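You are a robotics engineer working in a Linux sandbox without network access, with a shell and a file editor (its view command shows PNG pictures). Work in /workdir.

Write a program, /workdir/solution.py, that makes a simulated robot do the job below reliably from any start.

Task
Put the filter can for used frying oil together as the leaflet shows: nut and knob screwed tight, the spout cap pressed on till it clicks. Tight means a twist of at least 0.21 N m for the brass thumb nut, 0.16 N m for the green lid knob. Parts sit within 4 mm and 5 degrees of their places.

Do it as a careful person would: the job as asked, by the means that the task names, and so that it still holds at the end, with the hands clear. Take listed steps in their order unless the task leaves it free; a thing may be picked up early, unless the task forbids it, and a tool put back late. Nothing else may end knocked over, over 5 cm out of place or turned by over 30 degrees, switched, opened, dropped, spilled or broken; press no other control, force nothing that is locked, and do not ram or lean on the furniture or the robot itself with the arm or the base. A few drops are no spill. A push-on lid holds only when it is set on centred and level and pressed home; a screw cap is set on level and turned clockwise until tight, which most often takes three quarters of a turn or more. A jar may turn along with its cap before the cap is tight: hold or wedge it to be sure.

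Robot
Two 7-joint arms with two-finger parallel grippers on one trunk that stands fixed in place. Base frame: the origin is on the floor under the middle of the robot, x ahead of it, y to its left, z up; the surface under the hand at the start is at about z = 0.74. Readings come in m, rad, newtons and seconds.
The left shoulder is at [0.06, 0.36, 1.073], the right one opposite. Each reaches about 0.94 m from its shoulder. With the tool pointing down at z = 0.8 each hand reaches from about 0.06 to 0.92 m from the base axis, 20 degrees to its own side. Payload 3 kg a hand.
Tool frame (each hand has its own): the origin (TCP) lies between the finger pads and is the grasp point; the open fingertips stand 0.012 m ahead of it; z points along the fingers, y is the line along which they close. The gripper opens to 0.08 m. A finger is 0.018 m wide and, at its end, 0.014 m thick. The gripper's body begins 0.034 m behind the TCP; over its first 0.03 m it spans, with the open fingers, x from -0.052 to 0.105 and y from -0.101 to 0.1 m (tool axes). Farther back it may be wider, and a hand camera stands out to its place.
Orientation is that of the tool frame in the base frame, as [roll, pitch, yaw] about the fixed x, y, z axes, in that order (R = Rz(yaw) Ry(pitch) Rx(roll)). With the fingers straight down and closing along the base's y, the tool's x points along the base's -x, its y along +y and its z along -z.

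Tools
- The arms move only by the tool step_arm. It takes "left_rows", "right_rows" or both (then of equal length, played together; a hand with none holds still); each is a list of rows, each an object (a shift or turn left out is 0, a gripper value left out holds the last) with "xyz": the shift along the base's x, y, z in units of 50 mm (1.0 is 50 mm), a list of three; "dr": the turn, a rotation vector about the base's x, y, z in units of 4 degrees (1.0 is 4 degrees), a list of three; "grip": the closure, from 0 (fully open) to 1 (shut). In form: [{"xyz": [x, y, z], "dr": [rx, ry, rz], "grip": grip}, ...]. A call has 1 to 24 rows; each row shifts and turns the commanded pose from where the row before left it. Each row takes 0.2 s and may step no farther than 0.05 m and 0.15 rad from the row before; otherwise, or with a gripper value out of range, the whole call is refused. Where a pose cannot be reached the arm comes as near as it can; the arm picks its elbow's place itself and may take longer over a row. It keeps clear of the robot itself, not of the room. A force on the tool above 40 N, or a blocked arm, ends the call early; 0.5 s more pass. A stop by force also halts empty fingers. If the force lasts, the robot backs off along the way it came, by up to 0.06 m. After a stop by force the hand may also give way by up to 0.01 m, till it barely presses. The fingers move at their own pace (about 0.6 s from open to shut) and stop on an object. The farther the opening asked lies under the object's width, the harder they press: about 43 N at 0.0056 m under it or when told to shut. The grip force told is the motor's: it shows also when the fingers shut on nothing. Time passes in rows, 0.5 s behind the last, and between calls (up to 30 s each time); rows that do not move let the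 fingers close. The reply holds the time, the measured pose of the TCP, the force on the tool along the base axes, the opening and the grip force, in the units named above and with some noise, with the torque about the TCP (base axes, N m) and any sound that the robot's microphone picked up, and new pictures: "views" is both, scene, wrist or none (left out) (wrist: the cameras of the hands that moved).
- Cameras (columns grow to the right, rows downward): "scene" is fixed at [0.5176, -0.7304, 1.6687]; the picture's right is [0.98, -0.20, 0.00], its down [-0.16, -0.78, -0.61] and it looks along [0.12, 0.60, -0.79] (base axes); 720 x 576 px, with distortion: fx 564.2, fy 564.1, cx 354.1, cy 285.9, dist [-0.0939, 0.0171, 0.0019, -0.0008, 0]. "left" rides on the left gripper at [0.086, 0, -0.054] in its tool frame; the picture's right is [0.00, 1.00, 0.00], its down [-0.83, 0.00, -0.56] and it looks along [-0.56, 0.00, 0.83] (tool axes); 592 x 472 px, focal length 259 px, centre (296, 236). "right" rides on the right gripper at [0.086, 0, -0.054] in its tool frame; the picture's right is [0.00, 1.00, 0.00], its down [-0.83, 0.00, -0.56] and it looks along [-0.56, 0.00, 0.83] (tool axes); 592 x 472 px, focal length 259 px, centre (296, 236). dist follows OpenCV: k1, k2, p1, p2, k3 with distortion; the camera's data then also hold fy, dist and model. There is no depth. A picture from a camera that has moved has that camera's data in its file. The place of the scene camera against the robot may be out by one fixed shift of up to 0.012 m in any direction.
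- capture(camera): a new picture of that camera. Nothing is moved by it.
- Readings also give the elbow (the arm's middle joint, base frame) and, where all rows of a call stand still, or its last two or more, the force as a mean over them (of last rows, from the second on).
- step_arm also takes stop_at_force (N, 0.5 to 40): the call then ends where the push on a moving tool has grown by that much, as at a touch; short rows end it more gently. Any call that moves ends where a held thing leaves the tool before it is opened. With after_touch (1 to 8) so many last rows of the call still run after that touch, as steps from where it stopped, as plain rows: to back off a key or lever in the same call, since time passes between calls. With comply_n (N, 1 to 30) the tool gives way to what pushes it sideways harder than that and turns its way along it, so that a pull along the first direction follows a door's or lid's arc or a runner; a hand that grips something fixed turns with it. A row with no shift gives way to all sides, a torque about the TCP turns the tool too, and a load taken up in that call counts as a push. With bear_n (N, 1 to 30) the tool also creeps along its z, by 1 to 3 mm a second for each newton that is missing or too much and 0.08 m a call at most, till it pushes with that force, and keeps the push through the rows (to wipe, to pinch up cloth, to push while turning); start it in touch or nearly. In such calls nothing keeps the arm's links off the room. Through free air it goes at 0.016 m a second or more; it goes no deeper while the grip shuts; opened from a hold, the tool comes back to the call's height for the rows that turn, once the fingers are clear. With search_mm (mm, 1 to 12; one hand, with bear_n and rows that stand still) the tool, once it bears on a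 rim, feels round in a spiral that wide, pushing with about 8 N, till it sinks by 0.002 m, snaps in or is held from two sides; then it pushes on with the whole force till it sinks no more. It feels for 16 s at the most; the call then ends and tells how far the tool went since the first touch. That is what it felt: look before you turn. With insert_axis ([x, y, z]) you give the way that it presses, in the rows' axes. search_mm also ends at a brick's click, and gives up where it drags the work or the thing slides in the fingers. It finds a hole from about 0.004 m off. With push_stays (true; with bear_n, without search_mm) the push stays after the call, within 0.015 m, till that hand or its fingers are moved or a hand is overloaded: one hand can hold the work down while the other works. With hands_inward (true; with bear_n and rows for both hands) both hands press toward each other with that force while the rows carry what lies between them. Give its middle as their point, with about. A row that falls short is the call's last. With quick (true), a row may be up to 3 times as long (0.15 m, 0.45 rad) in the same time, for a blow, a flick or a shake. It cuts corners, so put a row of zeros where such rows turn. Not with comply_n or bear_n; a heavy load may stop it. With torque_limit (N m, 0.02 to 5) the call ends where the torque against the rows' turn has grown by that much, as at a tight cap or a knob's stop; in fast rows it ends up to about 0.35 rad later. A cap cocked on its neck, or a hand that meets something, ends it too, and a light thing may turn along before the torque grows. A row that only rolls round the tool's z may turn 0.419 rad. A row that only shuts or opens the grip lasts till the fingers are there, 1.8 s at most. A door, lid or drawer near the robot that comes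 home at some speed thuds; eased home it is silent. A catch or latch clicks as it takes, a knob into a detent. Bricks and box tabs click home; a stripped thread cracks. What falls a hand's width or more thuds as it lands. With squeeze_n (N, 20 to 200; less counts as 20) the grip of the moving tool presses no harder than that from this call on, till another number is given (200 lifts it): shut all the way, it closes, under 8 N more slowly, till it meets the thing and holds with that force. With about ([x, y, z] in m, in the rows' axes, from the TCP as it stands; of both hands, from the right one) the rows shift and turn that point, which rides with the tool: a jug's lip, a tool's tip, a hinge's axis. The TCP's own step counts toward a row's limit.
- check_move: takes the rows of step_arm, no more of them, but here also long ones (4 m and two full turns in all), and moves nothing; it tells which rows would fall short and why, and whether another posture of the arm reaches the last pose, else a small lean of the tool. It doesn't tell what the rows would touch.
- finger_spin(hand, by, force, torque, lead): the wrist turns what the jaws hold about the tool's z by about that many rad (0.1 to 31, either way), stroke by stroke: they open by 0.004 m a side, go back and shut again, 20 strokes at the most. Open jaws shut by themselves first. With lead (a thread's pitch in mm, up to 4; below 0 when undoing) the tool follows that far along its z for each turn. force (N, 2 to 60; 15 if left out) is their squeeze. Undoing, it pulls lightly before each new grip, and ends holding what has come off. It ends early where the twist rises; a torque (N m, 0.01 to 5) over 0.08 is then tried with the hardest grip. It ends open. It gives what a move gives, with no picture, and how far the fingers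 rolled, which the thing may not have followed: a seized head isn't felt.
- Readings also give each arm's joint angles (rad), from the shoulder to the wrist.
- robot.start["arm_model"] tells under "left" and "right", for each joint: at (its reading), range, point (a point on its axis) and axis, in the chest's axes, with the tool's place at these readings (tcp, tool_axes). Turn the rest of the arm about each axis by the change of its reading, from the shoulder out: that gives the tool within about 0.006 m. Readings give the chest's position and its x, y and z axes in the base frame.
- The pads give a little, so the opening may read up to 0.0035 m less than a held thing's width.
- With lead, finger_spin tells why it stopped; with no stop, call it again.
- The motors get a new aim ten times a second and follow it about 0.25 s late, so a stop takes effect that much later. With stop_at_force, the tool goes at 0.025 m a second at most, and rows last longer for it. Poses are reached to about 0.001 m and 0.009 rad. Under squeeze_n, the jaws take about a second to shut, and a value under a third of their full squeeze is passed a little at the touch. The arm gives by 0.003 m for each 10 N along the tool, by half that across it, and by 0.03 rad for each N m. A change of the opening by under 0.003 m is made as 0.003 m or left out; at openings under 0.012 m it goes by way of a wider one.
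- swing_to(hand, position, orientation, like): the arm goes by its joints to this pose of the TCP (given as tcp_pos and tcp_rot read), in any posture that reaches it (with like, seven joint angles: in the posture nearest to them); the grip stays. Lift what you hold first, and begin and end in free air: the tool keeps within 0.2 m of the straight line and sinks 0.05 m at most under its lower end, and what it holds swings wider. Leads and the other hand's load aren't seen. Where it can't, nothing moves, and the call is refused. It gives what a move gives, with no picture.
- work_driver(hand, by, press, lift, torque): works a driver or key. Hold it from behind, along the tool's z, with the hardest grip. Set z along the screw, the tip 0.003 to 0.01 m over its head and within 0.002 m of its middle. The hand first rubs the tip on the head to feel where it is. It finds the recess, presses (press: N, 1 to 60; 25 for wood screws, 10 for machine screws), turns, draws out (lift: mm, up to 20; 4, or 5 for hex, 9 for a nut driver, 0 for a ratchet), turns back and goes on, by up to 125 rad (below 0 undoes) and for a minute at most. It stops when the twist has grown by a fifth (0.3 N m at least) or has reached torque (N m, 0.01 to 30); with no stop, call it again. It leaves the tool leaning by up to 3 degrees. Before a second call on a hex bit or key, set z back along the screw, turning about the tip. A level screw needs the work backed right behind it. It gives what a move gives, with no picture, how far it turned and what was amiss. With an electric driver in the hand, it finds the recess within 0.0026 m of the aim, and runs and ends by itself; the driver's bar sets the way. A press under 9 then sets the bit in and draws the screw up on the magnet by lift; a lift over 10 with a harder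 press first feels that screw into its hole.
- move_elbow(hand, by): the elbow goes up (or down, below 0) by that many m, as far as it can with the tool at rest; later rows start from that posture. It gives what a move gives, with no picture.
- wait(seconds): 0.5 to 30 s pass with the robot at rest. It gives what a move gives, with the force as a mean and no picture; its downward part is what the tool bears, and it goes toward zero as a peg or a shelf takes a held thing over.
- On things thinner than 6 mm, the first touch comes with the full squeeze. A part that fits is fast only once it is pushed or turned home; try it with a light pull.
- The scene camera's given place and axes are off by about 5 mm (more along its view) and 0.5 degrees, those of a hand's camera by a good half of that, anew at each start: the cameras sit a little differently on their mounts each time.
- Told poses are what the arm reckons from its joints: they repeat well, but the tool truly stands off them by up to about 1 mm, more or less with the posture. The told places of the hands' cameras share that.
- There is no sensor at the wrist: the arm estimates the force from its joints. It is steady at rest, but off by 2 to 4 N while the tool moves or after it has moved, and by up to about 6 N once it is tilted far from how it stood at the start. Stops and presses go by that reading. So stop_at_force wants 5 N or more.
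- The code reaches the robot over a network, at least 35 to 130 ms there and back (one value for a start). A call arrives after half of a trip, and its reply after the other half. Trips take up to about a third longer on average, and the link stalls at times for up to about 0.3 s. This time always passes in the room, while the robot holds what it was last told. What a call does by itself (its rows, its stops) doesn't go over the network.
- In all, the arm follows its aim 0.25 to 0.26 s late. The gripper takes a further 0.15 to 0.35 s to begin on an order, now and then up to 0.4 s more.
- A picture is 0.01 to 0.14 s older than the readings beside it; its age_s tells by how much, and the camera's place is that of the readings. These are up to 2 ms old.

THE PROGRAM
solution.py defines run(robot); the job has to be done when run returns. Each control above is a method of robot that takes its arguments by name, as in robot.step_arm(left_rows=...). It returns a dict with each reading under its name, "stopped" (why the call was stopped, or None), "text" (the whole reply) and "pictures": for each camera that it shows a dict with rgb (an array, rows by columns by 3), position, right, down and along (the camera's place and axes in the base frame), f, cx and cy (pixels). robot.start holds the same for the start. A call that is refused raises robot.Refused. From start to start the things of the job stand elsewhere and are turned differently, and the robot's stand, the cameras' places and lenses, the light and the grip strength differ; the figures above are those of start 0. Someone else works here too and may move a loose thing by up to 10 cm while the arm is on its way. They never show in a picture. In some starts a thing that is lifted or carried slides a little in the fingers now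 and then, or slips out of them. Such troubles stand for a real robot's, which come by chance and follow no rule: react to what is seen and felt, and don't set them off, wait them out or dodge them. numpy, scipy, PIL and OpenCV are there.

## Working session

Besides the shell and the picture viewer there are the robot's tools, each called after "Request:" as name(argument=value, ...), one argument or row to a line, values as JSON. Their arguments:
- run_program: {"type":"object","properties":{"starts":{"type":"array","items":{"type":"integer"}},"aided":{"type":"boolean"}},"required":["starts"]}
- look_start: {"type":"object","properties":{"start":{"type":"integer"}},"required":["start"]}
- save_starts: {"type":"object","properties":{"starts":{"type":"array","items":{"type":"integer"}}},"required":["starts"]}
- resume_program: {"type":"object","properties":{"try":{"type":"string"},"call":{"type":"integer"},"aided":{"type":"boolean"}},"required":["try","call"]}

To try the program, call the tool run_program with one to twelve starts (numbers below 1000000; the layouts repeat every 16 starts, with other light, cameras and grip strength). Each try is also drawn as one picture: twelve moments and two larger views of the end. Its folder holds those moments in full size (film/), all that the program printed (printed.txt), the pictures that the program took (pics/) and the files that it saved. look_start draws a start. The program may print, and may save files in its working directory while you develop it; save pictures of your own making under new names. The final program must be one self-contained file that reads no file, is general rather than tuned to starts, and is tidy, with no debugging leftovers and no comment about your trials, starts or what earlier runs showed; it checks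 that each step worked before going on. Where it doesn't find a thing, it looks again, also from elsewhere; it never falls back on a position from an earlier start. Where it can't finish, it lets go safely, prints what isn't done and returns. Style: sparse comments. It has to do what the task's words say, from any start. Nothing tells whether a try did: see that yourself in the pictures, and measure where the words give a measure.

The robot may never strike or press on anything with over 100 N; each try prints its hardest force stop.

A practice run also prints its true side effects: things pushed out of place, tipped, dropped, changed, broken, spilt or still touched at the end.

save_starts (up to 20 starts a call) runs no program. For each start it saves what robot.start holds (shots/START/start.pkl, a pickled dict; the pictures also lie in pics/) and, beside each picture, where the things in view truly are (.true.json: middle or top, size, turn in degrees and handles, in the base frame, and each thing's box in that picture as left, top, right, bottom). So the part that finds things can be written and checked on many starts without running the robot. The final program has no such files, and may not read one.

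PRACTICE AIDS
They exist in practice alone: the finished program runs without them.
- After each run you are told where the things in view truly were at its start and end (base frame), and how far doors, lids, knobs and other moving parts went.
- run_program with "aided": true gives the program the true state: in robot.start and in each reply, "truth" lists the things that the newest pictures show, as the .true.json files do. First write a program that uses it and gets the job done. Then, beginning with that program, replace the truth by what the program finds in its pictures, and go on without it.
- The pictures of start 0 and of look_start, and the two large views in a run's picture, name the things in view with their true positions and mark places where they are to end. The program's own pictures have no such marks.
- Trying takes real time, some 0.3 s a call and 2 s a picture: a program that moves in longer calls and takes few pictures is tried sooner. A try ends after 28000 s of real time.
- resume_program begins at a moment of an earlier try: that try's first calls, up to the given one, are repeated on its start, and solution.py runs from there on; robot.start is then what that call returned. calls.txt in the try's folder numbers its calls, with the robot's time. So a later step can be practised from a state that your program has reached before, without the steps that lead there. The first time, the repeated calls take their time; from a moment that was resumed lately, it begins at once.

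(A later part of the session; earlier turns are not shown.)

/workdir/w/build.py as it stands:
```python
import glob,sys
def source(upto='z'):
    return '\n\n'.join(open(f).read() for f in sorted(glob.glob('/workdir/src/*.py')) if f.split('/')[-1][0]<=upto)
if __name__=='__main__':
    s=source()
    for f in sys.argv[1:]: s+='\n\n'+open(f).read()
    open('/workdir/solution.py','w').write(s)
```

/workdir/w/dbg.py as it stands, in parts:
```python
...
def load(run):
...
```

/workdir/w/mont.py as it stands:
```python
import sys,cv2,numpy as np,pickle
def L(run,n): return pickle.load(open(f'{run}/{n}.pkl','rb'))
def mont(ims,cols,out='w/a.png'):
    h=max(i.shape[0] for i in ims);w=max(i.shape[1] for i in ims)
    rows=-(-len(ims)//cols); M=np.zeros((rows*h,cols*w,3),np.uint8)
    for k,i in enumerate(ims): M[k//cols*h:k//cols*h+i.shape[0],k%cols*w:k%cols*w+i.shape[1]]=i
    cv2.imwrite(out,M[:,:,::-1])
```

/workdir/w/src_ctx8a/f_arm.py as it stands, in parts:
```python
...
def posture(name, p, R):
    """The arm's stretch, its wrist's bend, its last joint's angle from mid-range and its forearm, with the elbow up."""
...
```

```bash
cd /workdir && sed -n 290,560p src/i_job.py; cat w/debug.py
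```

```text
        p, R = tool_pose(hold, pose, R)
        self.travel(arm, p - HOVER * R[:, 2], R)
        arm.grip(grip.wide)
        pose = self.measure_loose(part, views + [arm.look()], anew=False)
        self.close_in(arm, *tool_pose(hold, pose, R), part.name)
        self.clasp(arm, grip.width, grip.wide, part.name)
        taken = pinched(part, scene.poses.pop(part).into(arm.p, arm.R))
        hold = Pose(vec(taken.foot[0], pinched(part, hold).foot[1], taken.foot[2]), taken.axis)
        arm.load, self.misses = Load(part, hold, held_pose(part, hold, arm.look())[1]), 0
        arm.shift(0.035 * UP, 6 * MM)
        if not self.check_load(arm, arm.look()) or norm(part.middle(arm.load.hold) - part.middle(hold)) > 4.5 * MM:
            scene.poses[part] = pose
            self.set_down(arm)
            raise Trouble(f"the {part.name} slides in the fingers")

    def put_down(self, arm):
        """Leaves the held part between the arms, upright or as nearly so as the hand can turn it."""
        scene, (part, hold, _) = self.scene, arm.load
        planner = self.planner(part, arm)
        aim = (planner.put_down(arm.name, part, hold, planner.good_spots(part))[1]
               or planner.put_down(arm.name, part, hold, scene.free_spots(part))[1])
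        if aim is None:
            raise Trouble(f"there is no room to put the {part.name} down")
        p, R = aim
        self.travel(arm, p + 0.03 * UP, R)
        spot = flat(part.middle(hold.out_of(p, R)))
        scene.poses[part] = Pose(spot + scene.ground(spot[None])[0] * UP, UP)
        self.set_down(arm)

    def set_down(self, arm):
        part, hold, _ = arm.load
        arm.feel(-0.04 * UP, 2 * MM)
        arm.shift(0.5 * MM * UP)
        arm.grip(grip_for(part, hold).wide)
        arm.shift(-(HOVER if part.small else 2 * HOVER) * arm.R[:, 2])

    # Putting in

    def put_in(self, arm):
        """Sets the held part into its place; returns False if it is not held right for that."""
        scene, part = self.scene, arm.load.part
        grip, mate = GRIPS[part], MATES[part]
        R = self.planner(part).put_in(arm.name, part, arm.load.hold)[1]
        if R is None or self.misses > 1:
            return False
        views = [view for view in self.sightings.get(mate, []) if view.camera is arm.camera]
        if self.misses:
            views = self.look_at(arm, mate, scene.seat(mate))
        above = max(grip.meet + 0.025, (scene.height() + 0.014 - scene.seat(part).foot[2]) * (part is not CAP))
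        self.travel(arm, *tool_pose(arm.load.hold, Pose(scene.seat(part).at(above), UP), R))
        if part is not CAP:
            return self.let_in(arm, views, above)
        # The other hand holds the can by its handle, so that it does not tip under the push on its spout.
        other = self.arms[OTHER[arm.name]]
        self.take_handle(other, 0 * UP)
        try:
            return self.let_in(arm, views, above)
        finally:
            self.leave_handle(other)

    def let_in(self, arm, views, above):
        """Brings the held part from above its place into it; returns False if it has shifted too far for that."""
        scene, part = self.scene, arm.load.part
        grip = GRIPS[part]
        views.append(arm.look())
        if not self.check_load(arm, views[-1]) or abs(lean_of(arm.load.hold)) > grip.lean + 2 * DEG:
            return False
        seat = self.measure_mate(part, views)
        arm.sounds.clear()
        self.lower(arm, seat, above)
        if part in THREADS:
            scene.poses[part] = Pose(seat.at(grip.rest), UP)
            self.screw(arm, part)
            return True
        if part is CAP:
            self.press_home(arm)
        elif part is not CARTRIDGE:
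            arm.shift(MM * UP)
        arm.grip(grip.wide)
        scene.poses[part] = seat
        arm.shift(0.04 * UP)
        return True

    def lower(self, arm, seat, above):
        """Lowers the held part onto its place, feeling for anything in the way."""
        part, hold, _ = arm.load
        grip = GRIPS[part]

        def aim(height):
            return tool_pose(hold, Pose(seat.at(height), UP), arm.R)

        def height():
            return hold.out_of(arm.p, arm.R).foot[2] - seat.foot[2]

        # The hand cannot follow the cartridge to the bowl's floor: it is let go on the post.
        lands = part is not CARTRIDGE
        arm.move(*aim(above))
        touched = arm.feel(aim(grip.meet + 4 * MM)[0] - arm.p, 4 * MM)
        if not touched:
            arm.move(*aim(grip.meet + 4 * MM), within=0.25 * MM)
            touched = arm.feel((grip.rest - 8 * MM * lands - height()) * UP)
        short = height() > grip.rest + min(4 * MM, 0.55 * (grip.meet - grip.rest))
        if (short or lands and not touched) and not (part in THREADS and self.has_caught(arm)):
            arm.shift((above - height()) * UP)
            self.misses += 1
            raise Trouble(f"the {part.name} {'stops short of' if short else 'does not meet'} its place")

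    def has_caught(self, arm):
        """Lifts the held thumb screw a little; if what it goes onto comes along, lowers it again."""
        mate = MATES[arm.load.part]
        pose, start = self.scene.poses[mate], arm.p
        arm.shift(9 * MM * UP, 2 * MM)
        view = arm.look()
        lifted = max(quality(mate, Pose(pose.at(rise), UP), [view]) for rise in vec(4, 6, 8, 10) * MM)
        if lifted < quality(mate, pose, [view]):
            return False
        arm.feel(start - arm.p - 4 * MM * UP)
        return True

    def grip_screw(self, arm, part, middle, height, yaw):
        """Takes hold of a thumb screw on its thread, from just above."""
        p, R = flat(middle) + (TABLE + part.seat + THREADS[part].held + height) * UP, rot(yaw * UP) @ DOWN
        arm.move(p + 4 * MM * UP, R, 2 * MM, 0.04)
        arm.raise_elbow()
        arm.move(p, R, 0.9 * MM)
        self.clasp(arm, GRIPS[part].width, GRIPS[part].wide, part.name)

    def reach_screw(self, part):
        """Brings an open hand round a thumb screw that is on its thread."""
        _, name, hold, R = self.plan(part)
        arm = self.use(name)
        p, R = tool_pose(hold, self.scene.poses[part], R)
        arm.grip(GRIPS[part].wide)
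        self.travel(arm, p + HOVER * UP, R)
        self.close_in(arm, p + 4 * MM * UP, R, part.name)
        return arm

    def screw(self, arm, part):
        """Turns the part stroke by stroke, pressing so that what is under it stays put, until it is twice felt tight."""
        thread, foot = THREADS[part], self.scene.poses[part].foot
        left, tight, felt = foot[2] - TABLE - part.seat, 0, False
        straight = bearing(foot - shoulder(arm.name)) + SIDE[arm.name] * ROLL_MIDDLE
        for _ in range(24):
            if not arm.load:
                # The stroke that tries the twist again starts crosswise, which brings the part back to the middle.
                self.grip_screw(arm, part, foot, max(left, 0), straight + (0.63 if felt else 2.2))
            room = ROLL_SPAN + SIDE[arm.name] * (arm.read("joint angles")[6] - ROLL_MIDDLE) - 0.1
            count, angle = (10, 7 * DEG) if felt else (int(np.clip(room / (12 * DEG), 1, 21)), 12 * DEG)
            overdue = np.clip(-left / MM - 1, 0, 5)
            arm.load = None
            stopped = arm.step([row()] * 3 + [row(turn=-angle * UP)] * count, torque_limit=thread.twist - 0.01 * overdue,
                               bear_n=8 if left > 1.2 * MM else 16 + 0.6 * overdue)
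            # A hand that has slid down onto the bowl's rim feels a twist that is not the thread's.
            felt = "torque" in (stopped or "") and arm.p[2] > TABLE + part.seat + thread.held - 3.5 * MM
            arm.grip(GRIPS[part].wide)
            arm.shift(0.012 * UP)
            left, tight = left - count * angle / (2 * np.pi) * thread.lead, tight + felt
            if tight == 2:
                break
        arm.shift(0.04 * UP)
        self.scene.poses[part] = self.scene.seat(part)
        if tight < 2:
            raise Lost(f"the {part.name} does not get tight")
        self.fastened.add(part)

    def press_home(self, arm):
        """Pushes the cap down in small steps until it clicks."""
        start = arm.read("contact_force")[2]
        for _ in range(14):
            clicked = any("snap" in sound or "click" in sound for sound in arm.sounds)
            arm.step([row(-1.2 * MM * UP), row(), row()])
            if clicked:
                return self.fastened.add(CAP)
            if arm.read("contact_force")[2] - start > 30 and not arm.sounds:
                break

    def check_fitted(self, arm, part):
        """Looks whether the part sits level and at its height."""
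        scene = self.scene
        views = self.look_at(arm, part, scene.poses[part])
        if part.small and part is not CAP:
            self.measure_can(views)
        others = scene.others(part)
        pose = shift_to_fit(part, scene.poses[part], views, others, 0.008)
        pose = fit(part, pose, views, others, give=(0.005,) * 3, lean=(0.02 if part.small else 0.1,) * 3)
        self.check_seen(part, pose, views)
        scene.poses[part] = pose
        if not scene.in_place(part):
            # What has clicked or is tight must not be pulled at: it is looked for again instead.
            raise (Lost if part in self.fastened else Trouble)(f"the {part.name} does not sit right")
        if pose.foot[2] > TABLE + part.seat + 2.5 * MM:
            self.fastened.discard(part)
            raise Trouble(f"the {part.name} is not down yet")
        scene.fitted.append(part)
        scene.put_can(scene.poses[scene.top()].foot)
        self.sightings[scene.top()] = views

    def fit_part(self, part):
        scene, arm = self.scene, None
        for _ in range(10):
            if self.holder():
                arm = self.use(self.holder().name)
                if not self.put_in(arm):
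                    self.put_down(arm)
            elif not scene.in_place(part):
                self.pick(part)
            elif part in THREADS and part not in self.fastened:
                arm = self.reach_screw(part)
                self.screw(arm, part)
            else:
                return self.check_fitted(self.use(arm.name if arm else self.plan(part).name), part)
        raise Trouble(f"the {part.name} cannot be taken the right way")

    def centre_lid(self, part):
        """Looks whether the play of the parts has left the lid off the can's axis, and draws it back by its knob."""
        scene = self.scene
        for _ in range(4):
            arm = self.use(self.plan(part).name)
            arm.grip(0.08)
            views = self.look_at(arm, CAN, scene.poses[CAN], 0.9)
            lid = self.measure_level(LID, scene.poses[LID], views)
            scene.put_can(lid.foot)
            can = self.measure_level(CAN, scene.poses[CAN], views)
            off = flat(lid.foot - can.foot)
            if norm(off) < 1.8 * MM:
                return
            arm = self.reach_screw(part)
            yaw = min(bearing(off) + vec(1, -1) * np.pi / 2, key=lambda a: strain(arm.name, arm.p, rot(a * UP) @ DOWN))
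            self.grip_screw(arm, part, can.foot, 0, yaw)
            arm.grip(GRIPS[part].wide)
            arm.shift(0.04 * UP)
            scene.put_can(can.foot)
        raise Trouble("the lid does not stay in the middle")

    def persist(self, step, part):
        """Tries the step a few times, looking anew when something is lost; returns whether it worked."""
        last = None
        for _ in range(12):
            try:
                if isinstance(last, Lost) or part not in self.scene.poses and not self.holder():
                    self.survey(part, getattr(last, "views", []))
                step(part)
                return True
            except Trouble as trouble:
                print(f"{part.name}: {trouble}")
                last = trouble
        return False

    def withdraw(self):
        for arm in sorted(self.arms.values(), key=lambda arm: not arm.load):
            try:
                if arm.load:
                    self.put_down(self.use(arm.name))
                self.park(arm)
            except Trouble as trouble:
                print(f"{arm.name} hand: {trouble}")


def run(robot):
    job = Job(robot)
    done = all(job.persist(job.fit_part, part) for part in STEPS) and job.persist(job.centre_lid, KNOB)
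    job.withdraw()
    left = [part.name for part in STEPS if part not in job.scene.fitted] or ["centring the lid"]
    print("The can is put together." if done else "Not done: " + ", ".join(left))
import pickle, traceback, time as _time
np.set_printoptions(precision=1, suppress=True, linewidth=220, legacy='1.25')
_N = {'cream oil can': CAN, 'filter bowl': BOWL, 'filter cartridge': CARTRIDGE, 'mesh sieve': SIEVE, 'oil can lid': LID,
      'brass thumb nut': NUT, 'green lid knob': KNOB, 'spout cap': CAP}
_T, _LOG, _S = {}, [], {'t': 0, 'tag': '', 'calls': 0, 't0': _time.time()}
def _p(*a):
    with open('dbg.txt', 'a') as f: print(f"[{_S['t']:.0f} c{_S['calls']} v{len(_LOG)} r{_time.time() - _S['t0']:.0f}]", *a, file=f)
def _mm(v): return np.round(np.asarray(v) * 1000, 1)
def _err(part, pose):
    t = _T.get(part)
    if not t: return f'at {_mm(part.middle(pose))} tilt {pose.tilt()/DEG:.1f}'
    return f"err {_mm(part.middle(pose) - t['centre'])} tilt {pose.tilt()/DEG:.1f}/{t['tilt']}"
def _wrap(cls, name, after=None, before=None):
    if not hasattr(cls, name): return
    old = getattr(cls, name)
    def new(self, *a, **k):
        if before: before(self, *a, **k)
        r = old(self, *a, **k)
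        if after: after(self, r, *a, **k)
        return r
    setattr(cls, name, new)
class _Robot:
    def __init__(s, r): s.r, s.start, s.Refused = r, r.start, r.Refused
    def __getattr__(s, n):
        def f(**k):
            r = getattr(s.r, n)(**k); _S['calls'] += 1; _S['t'] = r.get('t', _S['t'])
            _S['ey'] = max(_S.get('ey', 0), r['left_elbow'][1]) if 'left_elbow' in r else _S.get('ey', 0)
            if 'left_elbow' in r: _S.setdefault('trace', []).append((_S['t'], n, _S['tag'], {h: np.r_[r[h + '_tcp_pos'], r[h + '_tcp_rot'], r[h + '_elbow'], r[h + '_joint angles'], r[h + '_contact_force'], r[h + '_opening']] for h in SIDE}))
            st = r.get('stopped')
            if st and 'changed by as much' not in st and 'torque grew' not in st: _p('STOP', st[:150])
            for l in r['text'].splitlines():
                if l.startswith('heard') or not l.startswith(('t:', 'left', 'right', 'chest', 'stop', 'truth', 'picture')): _p('  >>', l[:160])
            return r
        return f
def _look(arm, view, *a):
    now = {_N[t['name']]: t for t in arm.readings.get('truth') or [] if t['name'] in _N}
    for part, t in now.items():
        if part in _T and norm(np.array(t['centre']) - _T[part]['centre']) > .012 and not (arm.load and arm.load.part is part):
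            if _S.get('held') is not part and (part is CAN or part not in _S['job'].scene.fitted): _p('  MOVED', part.name, _T[part]['centre'], '->', t['centre'], 'tilt', t['tilt'], 'yaw', _T[part]['yaw'], t['yaw'])
    if arm.load: _S['held'] = arm.load.part
    _T.update(now)
    _LOG.append(dict(hand=arm.name, p=arm.p, R=arm.R, opening=arm.opening, tag=_S['tag'], truth={k.name: v for k, v in now.items()},
                     load=arm.load and (arm.load.part.name, tuple(arm.load.hold), tuple(arm.load.seen)), t=_S['t'], f=arm.camera.f, centre=arm.camera.centre,
                     poses={k.name: tuple(v) for k, v in _S['job'].scene.poses.items()}, fitted=[q.name for q in _S['job'].scene.fitted], spout=_S['job'].scene.spout))
_wrap(Arm, 'look', _look)
def _tag(name):
    def f(self, *a, **k):
        _S['tag'] = name + ' ' + ' '.join(x.name for x in a if isinstance(x, (Part, Arm))); _p(_S['tag'].upper())
    return f
for _n in ('survey', 'pick', 'put_down', 'put_in', 'check_fitted', 'take_handle', 'has_caught', 'set_down', 'make_room', 'centre_lid', 'reach_screw'): _wrap(Job, _n, before=_tag(_n))
_wrap(Job, '__init__', lambda j, r, *a: _S.update(job=j))
_wrap(Camera, 'calibrate', lambda c, r, v: _p('  calib', round(r, 2), _mm(c.shift[:3]), c.shift[3:] / DEG))
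_wrap(Job, 'identify', lambda j, r, *a: _p('  ', round(r, 2), ' | '.join(f'{q.name} {_err(q, ps)}' for q, ps in j.scene.poses.items() if q not in j.scene.fitted or q is j.scene.top())))
_wrap(Job, 'plan', lambda j, r, part: r and _p('  plan', r.name, f'lean {lean_of(r.hold)/DEG:.0f} cost {r.cost:.1f}'))
_wrap(Job, 'measure_loose', lambda j, r, part, views, *a, **k: _p('  loose', _err(part, r), 'q', [round(quality(part, r, [v], j.scene.others(part)), 2) for v in views]))
_wrap(Job, 'measure_level', lambda j, r, part, g, views: _p('  level', part.name, _mm(r.foot), _err(part, r), 'q', [round(quality(part, r, [v], j.scene.others(part)), 2) for v in views]))
_wrap(Job, 'note_can', lambda j, r, *a: _p('  spout', round(bearing(j.scene.spout) / DEG), CAN in _T and _T[CAN]['yaw'] + 180))
_wrap(Job, 'clasp', lambda j, r, arm, *a: a[-1] == 'handle' and _p('  clasp', _mm(arm.opening)))
def _load(j, r, arm, view):
    if not arm.load: return
    part, hold, seen = arm.load; t = _T.get(part)
    v = copy(view); v.load = None
    true = t and _mm((np.array(t['centre']) - arm.p) @ arm.R)
    _p('  load', 'hold', _mm(part.middle(hold)), f'{lean_of(hold)/DEG:.1f}', 'seen', _mm(part.middle(seen)), f'{lean_of(seen)/DEG:.1f}', 'true', true,
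       f"tilt {hold.out_of(arm.p, arm.R).tilt()/DEG:.1f}/{t and t['tilt']}", 'q', round(quality(part, seen.out_of(*v.tool), [v]), 2), 'op', _mm(arm.opening), 'F', arm.read('grip_force'))
_wrap(Job, 'check_load', _load)
_wrap(Job, 'lower', lambda j, r, arm, seat, *a: _p('  lowered to', _mm(arm.load.hold.out_of(arm.p, arm.R).foot - seat.foot), 'F', arm.read('contact_force')))
def _step(arm, r, rows, **k):
    if 'bear_n' in k: _S.setdefault('tw', []).append('%s%.0f@%.1f%s' % ('L' if abs(rows[-1]['dr'][2]) > 2.5 else 's', k['bear_n'], arm.p[2] * 1000, '*' + r.split()[3] if r else ''))
    if rows[0].get('grip') == 1: _S['op'] = arm.opening
    if arm.load: _S['op'] = arm.opening
_wrap(Arm, 'step', _step)
_wrap(Job, 'screw', lambda j, r, *a: _p('  strokes', *_S.pop('tw', [])))
_wrap(Job, 'press_home', lambda j, r, arm: _p('  pressed', _mm(arm.p), arm.read('contact_force'), j.arms[OTHER[arm.name]].read('contact_force')))
def _rel(q):
    if q not in _T or CAN not in _T: return q.name
    s = heading(np.radians(_T[CAN]['yaw'] + 180.))
    return f"{q.name} {_mm(np.array(_T[q]['centre']) - _T[CAN]['centre'] - (.0013 + SPOUT_REACH * (q is CAP)) * s - (q.seat + q.height / 2 - .055) * UP)} {_T[q]['tilt']}"
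_wrap(Job, 'check_fitted', lambda j, r, arm, part: (_p('  FITTED', _rel(part)), _dump()))
_wrap(Job, 'survey', lambda j, r, *a: _dump())
_wrap(Arm, 'call', lambda arm, r, control, **k: 'by' in k and _p('  elbow', arm.name, _mm(arm.read('elbow'))))
_wrap(Planner, 'freeing_shift', lambda j, r, *a: _p('  shift', r if r is None else _mm(r)))
_oi = Trouble.__init__
def _ti(self, *a):
    _oi(self, *a); _p('!!', type(self).__name__, *a, [f.name for f in traceback.extract_stack()[-6:-1] if f.name != 'new'], 'op', _mm(_S.get('op', 0)), *_S.pop('tw', []))
Trouble.__init__ = _ti
_run = run
def _finish():
    job = _S['job']
    _p('END', ' | '.join(_rel(q) for q in STEPS), 'cpu', round(_time.process_time()), 'elbow y max', _S.get('ey'))
    _dump()
def _dump():
    job = _S['job']
    pickle.dump(dict(log=_LOG, trace=_S.get('trace'), cams={n: (a.camera.shift, a.camera.grey) for n, a in job.arms.items()}, boards=job.scene.boards, leaflet=job.scene.leaflet), open('dbg.pkl', 'wb'))
def run(robot):
    try:
        _run(_Robot(robot))
    except Exception:
        print('CRASH'); _p(traceback.format_exc())
    _finish()
```

```bash
cd /workdir && cat w/edges.py w/dbg.py w/el.py w/resume.py w/t6.py w/plantest.py; ls runs | tail -30
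```

```text
from dbg import *
import sys
G=np.stack(np.meshgrid(np.arange(1.2,.1,-.004),np.arange(.9,-.8,-.004),[TABLE],indexing='ij'),-1)[:,:,0]
tiles=[]
for run in sys.argv[1:]:
    V,d=load(run); acc=0; n=0
    for v in (V[i] for i in range(6)):
        uv=v.pixel(G); k=((sample(v.free.astype(np.float32),uv)>.99)&v.inside(uv)&(((G-v.eye)@v.axes[:,2])>.05))[...,None]
        acc=acc+sample(v.smooth,uv)*k; n=n+k
    im=np.uint8(np.clip(acc/np.maximum(n,1)*1.5,0,255)).copy()
    for y in (.5,.6,.7,-.6): cv2.line(im,(int((.9-y)/.004),0),(int((.9-y)/.004),15),(255,0,0),1);cv2.line(im,(int((.9-y)/.004),130),(int((.9-y)/.004),200),(255,0,0),1)
    for x in (.2,.3,.4): cv2.line(im,(150,int((1.2-x)/.004)),(300,int((1.2-x)/.004)),(0,255,0),1)
    cv2.putText(im,run,(120,20),0,.5,(255,255,0),1); tiles.append(im)
while len(tiles)%4: tiles.append(tiles[0]*0)
cv2.imwrite('/workdir/w/edges.png',np.vstack([np.hstack(tiles[k:k+4]) for k in range(0,len(tiles),4)])[...,::-1])
from off import *
import os
PARTS={p.name:p for p in STEPS+[CAN,SPOUT]}
def load(run):
    d=pickle.load(open(f'/workdir/runs/{run}/dbg.pkl','rb'))
    files=[f for f in sorted(glob.glob(f'/workdir/runs/{run}/pics/*.png'),key=lambda f:int(os.path.basename(f).split('_')[0])) if not os.path.basename(f).startswith('000')]
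    if len(files)==len(d['log'])+1: files=files[1:]
    assert len(files)>=len(d['log']),(len(files),len(d['log']))
    files=files[:len(d['log'])]
    cams={}
    class L:
        def __len__(s): return len(files)
        def __getitem__(s,i):
            e=d['log'][i]; rgb=cv2.imread(files[i])[...,::-1].copy(); h=e['hand']
            if h not in cams:
                cams[h]=Camera(dict(f=e['f'],cx=e['centre'][0]+.5,cy=e['centre'][1]+.5,rgb=rgb)); cams[h].shift,cams[h].grey=d['cams'][h]
            ld=e['load'] and Load(PARTS[e['load'][0]],Pose(*e['load'][1]),Pose(*e['load'][2]))
            v=View(rgb,cams[h],e['p'],e['R'],e['opening'],ld); v.rgb=rgb; v.e=e
            sc=Scene(); sc.boards,sc.leaflet,sc.spout=d['boards'],d['leaflet'],e['spout']; sc.poses={PARTS[k]:Pose(*p) for k,p in e['poses'].items()}; sc.fitted=[PARTS[k] for k in e['fitted']]; v.scene=sc
            return v
    return L(),d
def sheet(ims,cols,path='/workdir/w/a.png'):
    ims=list(ims)
    while len(ims)%cols: ims.append(np.zeros_like(ims[0]))
    cv2.imwrite(path,np.vstack([np.hstack(ims[i:i+cols]) for i in range(0,len(ims),cols)])[...,::-1])
import pickle,sys,glob,numpy as np
np.set_printoptions(precision=0,suppress=True,linewidth=220)
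for f in sorted(sum((glob.glob(f'/workdir/runs/{r}_start*/dbg.pkl') for r in sys.argv[2:]),[])):
    d=pickle.load(open(f,'rb')); last=None
    for k,(t,n,tag,a) in enumerate(d['trace'],1):
        x=a['left']
        if x[7]>float(sys.argv[1]) and (last is None or np.linalg.norm(x[:3]-last)>.03):
            print(f.split('/')[-2],k,tag,x[:3]*1000,'el',x[6:9]*1000,'q',np.degrees(x[9:13])); last=x[:3]
        elif x[7]<=float(sys.argv[1]): last=None
_PARTS = {p.name: p for p in STEPS + [CAN, SPOUT]}
def restore(robot, run, v):
    d = pickle.load(open(f'/workdir/runs/{run}/dbg.pkl', 'rb')); e = d['log'][min(v, len(d['log']) - 1)]
    r = _Robot(robot); r.start = dict(robot.start)
    f = {x['hand']: x for x in d['log']}
    r.start['pictures'] = {h: dict(f=f[h]['f'], cx=f[h]['centre'][0] + .5, cy=f[h]['centre'][1] + .5, rgb=np.zeros((472, 592, 3))) for h in SIDE}
    job = Job(r); sc = job.scene; job.calibrated = True
    for h in SIDE: job.arms[h].camera.shift, job.arms[h].camera.grey = d['cams'][h]
    sc.boards, sc.leaflet, sc.spout = d['boards'], d['leaflet'], e['spout']
    sc.poses = {_PARTS[k]: Pose(*p) for k, p in e['poses'].items()}; sc.fitted = [_PARTS[k] for k in e['fitted']]
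    job.fastened = set(sc.fitted) & {NUT, KNOB, CAP}
    if e['load'] and job.arms[e['hand']].opening < .06 and job.arms[e['hand']].read('grip_force') > 10:
        job.arms[e['hand']].load = Load(_PARTS[e['load'][0]], Pose(*e['load'][1]), Pose(*e['load'][2]))
    return job
def resumed(body):
    def run(robot):
        try: body(robot)
        except Exception: print('CRASH'); _p(traceback.format_exc())
        _finish()
    return run
def go_on(job):
    done = all(job.persist(job.fit_part, part) for part in STEPS if part not in job.scene.fitted) and job.persist(job.centre_lid, KNOB)
    job.withdraw(); print('done', done)
def true_pose(part, axis=UP):
    return Pose(np.array(_T[part]['centre']) - axis * part.height / 2, axis)
def overturn(job, part, name, spot, lean=30, by=125, z=.87):
    """test helper: picks the part and lets it go turned over"""
    sc = job.scene
    R0 = rot(lean * DEG * Y) @ rot(np.pi * UP) @ DOWN
    def plan(part):
        o = [(norm(rotvec(R @ R0.T)) + 5 * (hold.foot[1] * SIDE[name] < -.01), hold, R) for c, hold in holds(part, sc.poses[part]) for p, R in tool_poses(hold, sc.poses[part]) if strain(name, p, R) < 9]
        c, hold, R = min(o, key=lambda o: o[0]); return Plan(c, name, hold, R)
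    job.plan = plan; job.pick(part); del job.plan
    arm = job.arms[name]
    job.travel(arm, vec(*spot, .97), R0)
    arm.step([row(turn=-by * DEG / 24 * Y)] * 24)
    arm.step([row((z - .97) / 5 * UP)] * 5)
    _p('turned', _mm(arm.p), arm.R[:, 2])
    arm.grip(.08); arm.step([row(vec(-.012, 0, .012))] * 8); arm.step([row(turn=(by - lean) * DEG / 24 * Y)] * 24)
    job.travel(arm, vec(*spot, 1.05), TIPPED); arm.look(); _p('landed', _T[part])
def portraits(job, part, name, n=2):
    arm = job.use(name); arm.grip(.08); _S['tag'] = 'portrait ' + part.name
    pose = job.scene.poses[part] = true_pose(part)
    for slant in (.4, 1.0)[:n]: job.look_at(arm, part, pose, slant)
    _p('portrait', _T[part])
from t5 import *
import itertools
class FakeJob(Job):
    def __init__(s,sc): s.scene=sc; s.arms={}; s.fastened=set(sc.fitted)&{NUT,KNOB,CAP}
only=sys.argv[2:] 
for name,views,T,sc in itertools.islice(sets(),int(sys.argv[1]),None,2):
    if name[:3]>'027' or only and not any(o in name for o in only): continue
    if ' v' in name and name[4:] not in ('start0 v0','start0 v11','start0 v72','start0 v101','start1 v17','start11 v16','start11 v27','start11 v46','start11 v62','start13 v40','start2 v66','start4 v49','start6 v17','start6 v29','start9 v22','start9 v67') and not name.endswith(' v0'): continue
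    if sc is None:
        sc=Scene(); b=[find_board(views,c) for c in ("purple board","green board")]; sc.boards=[x for x in b if x is not None]; sc.leaflet=find_leaflet(views)
    sc.poses={}
    wanted=next((p for p in STEPS if p not in sc.fitted),KNOB); j=FakeJob(sc); t0=time.time()
    r=j.identify(views,wanted); out=[]
    for p in [sc.top()]+[p for p in STEPS if p not in sc.fitted]:
        if p not in sc.poses: out.append(p.name.upper()+' MISSING'); continue
        if p not in T: out.append(p.name+' ?'); continue
        e=norm(p.middle(sc.poses[p])-T[p]['centre'])*1000; dt=sc.poses[p].tilt()/DEG-T[p]['tilt']
        if e>4 or abs(dt)>6: out.append(f"{p.name} {e:.0f}mm {sc.poses[p].tilt()/DEG:.0f}/{T[p]['tilt']}")
    print(name,wanted.name,round(r,2),'leaf',sc.leaflet and np.round(sc.leaflet[0][:2],2),' | '.join(out),round(time.time()-t0),'s',flush=True)
from scenes import *
for k in (map(int,sys.argv[1:]) if sys.argv[1:] else sorted(SC)):
    sc=scene(k); out=[]
    for part in STEPS:
        t0=time.process_time(); s=part.name[:4]
        for n in range(4):
            pl=Planner(sc,sc.cloud(part)); plan=pl.take(part)
            if not plan:
                sh=Planner(sc,sc.cloud()).freeing_shift(part)
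                s+=f' SLIDE{sh}'
                if sh is None: break
                sc.shift_can(sh); continue
            s+=f' {plan.name[0]}{lean_of(plan.hold)/DEG:.0f} c{plan.cost:.1f}'
            if pl.put_in(plan.name,part,plan.hold)[1] is not None: break
            c,(p,R)=pl.put_down(plan.name,part,plan.hold,pl.good_spots(part)); ps=plan.hold.out_of(p,R); spot=flat(part.middle(ps)); spot=spot+sc.ground(spot[None])[0]*UP
            s+=f' >{ps.tilt()/DEG:.0f}@{spot[:2]}'; sc.poses[part]=Pose(spot,UP)
        out.append(s+f' {time.process_time()-t0:.0f}s')
        sc.fitted.append(part); sc.put_can(sc.poses[CAN].foot)
    print(k,' | '.join(out),flush=True)
031_start19
031_start21
031_start23
031_start24
031_start25
031_start26
031_start28
031_start29
031_start31
032_start24
032_start25
032_start28
032_start32
033_start24
034_start24
035_start24
036_start32
037_start24
038_start33
038_start34
038_start35
038_start36
038_start37
038_start38
038_start39
038_start42
038_start43
038_start45
038_start46
038_start47
```

```bash
cd /workdir && cat w/off.py w/t5.py w/scenes.py; cd w && python edges.py 038_start33 038_start34 038_start35 038_start36 038_start37 038_start38 038_start39 038_start42 038_start43 038_start45 038_start46 038_start47
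```

```text
import sys,glob,pickle,time
sys.path.insert(0,'/workdir/w')
from build import source
from mont import mont
exec(compile(source(),'sol','exec'))
np.set_printoptions(precision=2,suppress=True,linewidth=220)
NAMES={'cream oil can':CAN,'filter bowl':BOWL,'filter cartridge':CARTRIDGE,'mesh sieve':SIEVE,'oil can lid':LID,'brass thumb nut':NUT,'green lid knob':KNOB,'spout cap':CAP}
def mkview(r,h,cam):
    v=View(r['pictures'][h]['rgb'],cam,np.array(r[h+'_tcp_pos']),Rotation.from_euler('xyz',r[h+'_tcp_rot']).as_matrix(),r[h+'_opening'] or -.00205); v.rgb=r['pictures'][h]['rgb']; return v
def loadrun(f):
    log=pickle.load(open(f,'rb')); cams={h:Camera(log[0][1]['pictures'][h]) for h in SIDE}; V={}; T={}
    for tag,r in log:
        for h in r['pictures']: V.setdefault(tag,[]).append(mkview(r,h,cams[h]))
        for t in r['truth']:
            if t['name'] in NAMES and (tag==t['name'] or t['name'] not in V): T[NAMES[t['name']]]=t
    q={h:cams[h].calibrate([v for v in V['survey']+V['park'] if v.camera is cams[h]]) for h in SIDE}
    for vs in V.values():
        for v in vs: v.mount(v.camera.shift)
    return {NAMES.get(k,k):v for k,v in V.items()},T,cams,q
def draw(part,pose,v,size=300,others=(),half=None,extra=()):
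    c=v.pixel(part.middle(pose)); half=half or 1.35*max(part.radius,part.height*.7)*v.f/norm(part.middle(pose)-v.eye)+4; z=size/2/half
    M=np.array([[z,0,-(c[0]-half)*z],[0,z,-(c[1]-half)*z]])
    im=cv2.warpAffine(v.rgb,M,(size,size),flags=cv2.INTER_CUBIC)
    for pt,ps in ((part,pose),)+tuple(extra):
        for q in v.pixel(seen_contour(pt,ps,v,others)[0])@M[:,:2].T+M[:,2]:
            cv2.circle(im,(int(q[0]*8),int(q[1]*8)),9,(255,0,0),-1,cv2.LINE_AA,3)
    return np.ascontiguousarray(im[::-1,::-1])
RUNS=sorted(glob.glob('/workdir/runs/01[78]_*/log.pkl'))
from dbg import *
def sets():
    for f in RUNS:
        V,T,cams,q=loadrun(f); yield f.split('/')[-2],V['survey'],T,None
    for run in sorted(glob.glob('/workdir/runs/027_*')):
        V,d=load(run.split('/')[-1]); L=d['log']; i=0
        while i<len(L):
            if L[i]['tag'].startswith('survey'):
                j=i
                while j<len(L) and j<i+6 and L[j]['tag']==L[i]['tag']: j+=1
                T={}
                for e in L[i:j]: T.update({PARTS[k]:v for k,v in e['truth'].items()})
                if j-i==6: yield run.split('/')[-1]+f' v{i}',[V[k] for k in range(i,j)],T,V[i].scene
                i=j
            else: i+=1
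    for run,I in (('028_start0',(0,)),('028_start0',(1,2)),('028_start0',(3,4)),('029_start4',(5,)),('029_start4',(6,7)),('029_start4',(8,9))):
        V,d=load(run); yield run,[V[i] for i in I],{PARTS[k]:v for k,v in V[I[0]].e['truth'].items() if k==('bowl' if '028' in run else 'lid')},V[0].scene
if __name__=='__main__':
  import itertools
  for name,views,T,sc in itertools.islice(sets(),int(sys.argv[1]),None,2):
    sc=sc or Scene(); out=[]; t0=time.time()
    for part in (CAN,BOWL,SIEVE,LID):
        if part not in T: continue
        ok=lambda ps: -.025<part.lowest(ps)-TABLE<.2 and .33<ps.foot[0]<1.05 and abs(ps.foot[1])<.62
        f=list(rim_fits(part,views,sc.ground,[],ok))
        good=[(round(s,2),k) for k,(s,p) in enumerate(f) if norm(part.middle(p)-T[part]['centre'])<.006 and abs(p.tilt()/DEG-T[part]['tilt'])<5]
        bad=[(round(float(s),2),int(p.tilt()/DEG),int(1000*norm(part.middle(p)-T[part]['centre']))) for k,(s,p) in enumerate(f) if k not in [g[1] for g in good]]
        out.append(f"{part.name} {good and (float(max(good)[0]),good[0][1])} bad {max(bad,default=None)}")
    print(name,' | '.join(out),round(time.time()-t0,1),flush=True)
from off import *
import os
def build():
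    out={}
    for f in RUNS:
        V,T,cams,q=loadrun(f)
        sc=Scene(); views=V['survey']+V['park']
        sc.boards=[find_board(views,c) for c in ("purple board","green board")]; sc.leaflet=find_leaflet(views)
        for part,t in T.items():
            sc.poses[part]=settle(part,np.array(t['centre']),V.get(part,views),sc.ground)[1]
        sc.spout=find_spout(flat(sc.poses[CAN].foot)+TABLE*UP,views,sc.others(None))
        out[int(f.split('/')[-2][9:])]=dict(boards=sc.boards,leaflet=sc.leaflet,spout=sc.spout,poses={k.name:tuple(v) for k,v in sc.poses.items()})
    pickle.dump(out,open('/workdir/w/scenes.pkl','wb'))
if not os.path.exists('/workdir/w/scenes.pkl'): build()
PARTS={p.name:p for p in STEPS+[CAN,SPOUT]}
SC=pickle.load(open('/workdir/w/scenes.pkl','rb'))
def scene(k,upto=None):
    d=SC[k]; sc=Scene(); sc.boards,sc.leaflet,sc.spout=d['boards'],d['leaflet'],d['spout']
    sc.poses={PARTS[n]:Pose(*p) for n,p in d['poses'].items()}
    for part in STEPS[:STEPS.index(upto)] if upto else []:
        sc.fitted.append(part); sc.put_can(sc.poses[CAN].foot)
    return sc
```

View /workdir/w/edges.png

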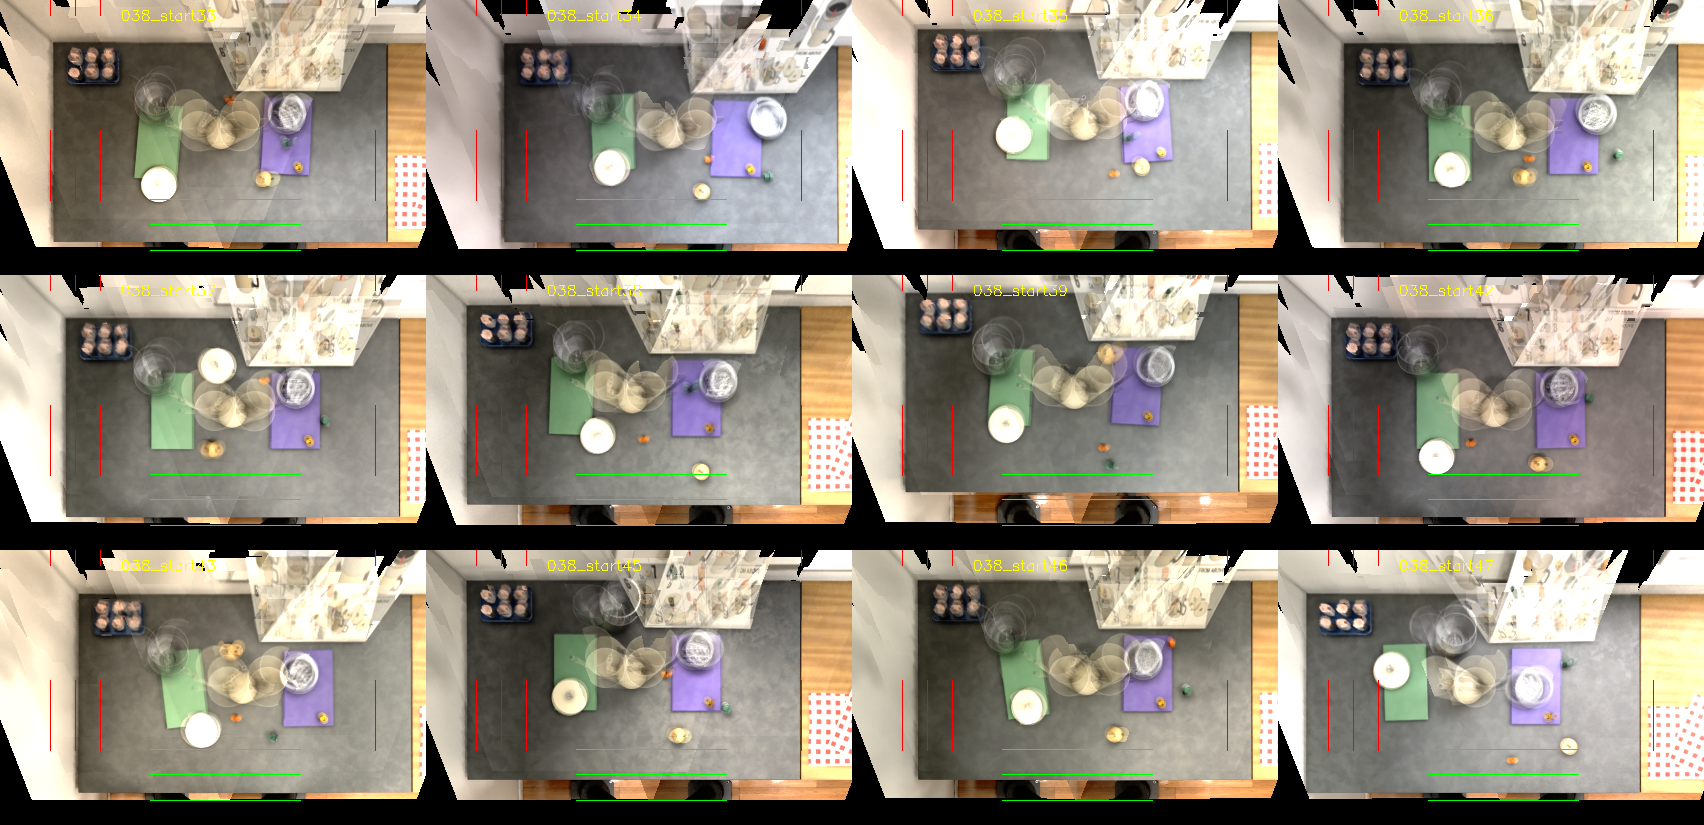

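```bash
cd /workdir && python w/el.py .43 038 | awk 'NR%3==0' | head -50; cat > w/el2.py <<'E'
from off import *
rows=[]
for f in sorted(glob.glob('/workdir/runs/03[28]_start*/dbg.pkl')):
    d=pickle.load(open(f,'rb'))
    for t,n,tag,a in d['trace']:
        x=a['left']; R=Rotation.from_euler('xyz',x[3:6]).as_matrix(); ps=posture('left',x[:3],R)
        rows.append((ps.stretch,ps.balls[0][1],x[7],x[2]))
rows=np.array(rows)
for s in np.arange(.3,.72,.04):
    print(round(s,2),[ (round(rows[k,2].max(),2) if k.any() else '-') for y in np.arange(-.1,.5,.1) for k in [(rows[:,0]>s)&(rows[:,0]<s+.04)&(rows[:,1]>y)&(rows[:,1]<y+.1)]])
E
cd w && python el2.py
```

```text
038_start34 101 pick nut [ 520.  420. 1150.] el [  42.  443. 1388.] q [ 39. -23. -40. 125.]
038_start34 570 pick cap [ 520.  420. 1149.] el [  40.  437. 1390.] q [ 36. -23. -38. 125.]
038_start34 702 survey cap [ 450.  380. 1100.] el [  36.  478. 1377.] q [ 49. -29. -45. 133.]
038_start36 589 reach_screw knob [ 520.  420. 1150.] el [  41.  447. 1387.] q [ 40. -24. -41. 125.]
038_start38 524 centre_lid knob [ 520.  420. 1150.] el [  41.  457. 1384.] q [ 44. -25. -44. 125.]
038_start45 132 pick nut [ 520.  420. 1150.] el [  40.  435. 1390.] q [ 35. -22. -37. 125.]
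038_start45 609 centre_lid knob [ 520.  421. 1150.] el [  45.  485. 1375.] q [-127.   29.  129.  124.]
038_start47 147 survey nut [ 450.  380. 1100.] el [  32.  443. 1388.] q [ 38. -25. -36. 133.]
038_start47 653 survey cap [ 660.  400. 1100.] el [ 234.  439. 1337.] q [-43.  25.  49.  88.]
0.3 ['-', '-', '-', '-', np.float64(0.36), '-']
0.34 ['-', '-', np.float64(0.31), np.float64(0.37), np.float64(0.36), '-']
0.38 ['-', np.float64(0.24), np.float64(0.32), np.float64(0.35), np.float64(0.36), '-']
0.42 ['-', np.float64(0.4), np.float64(0.36), np.float64(0.36), np.float64(0.48), '-']
0.46 [np.float64(0.24), np.float64(0.33), np.float64(0.36), np.float64(0.35), np.float64(0.49), np.float64(0.5)]
0.5 [np.float64(0.26), np.float64(0.27), np.float64(0.38), np.float64(0.35), np.float64(0.35), '-']
0.54 [np.float64(0.25), np.float64(0.29), np.float64(0.36), np.float64(0.36), np.float64(0.37), np.float64(0.43)]
0.58 [np.float64(0.22), np.float64(0.32), np.float64(0.35), np.float64(0.32), np.float64(0.44), '-']
0.62 [np.float64(0.27), np.float64(0.33), np.float64(0.32), np.float64(0.37), np.float64(0.37), '-']
0.66 [np.float64(0.24), np.float64(0.29), np.float64(0.31), np.float64(0.39), np.float64(0.33), '-']
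0.7 ['-', '-', np.float64(0.28), np.float64(0.29), '-', '-']
```

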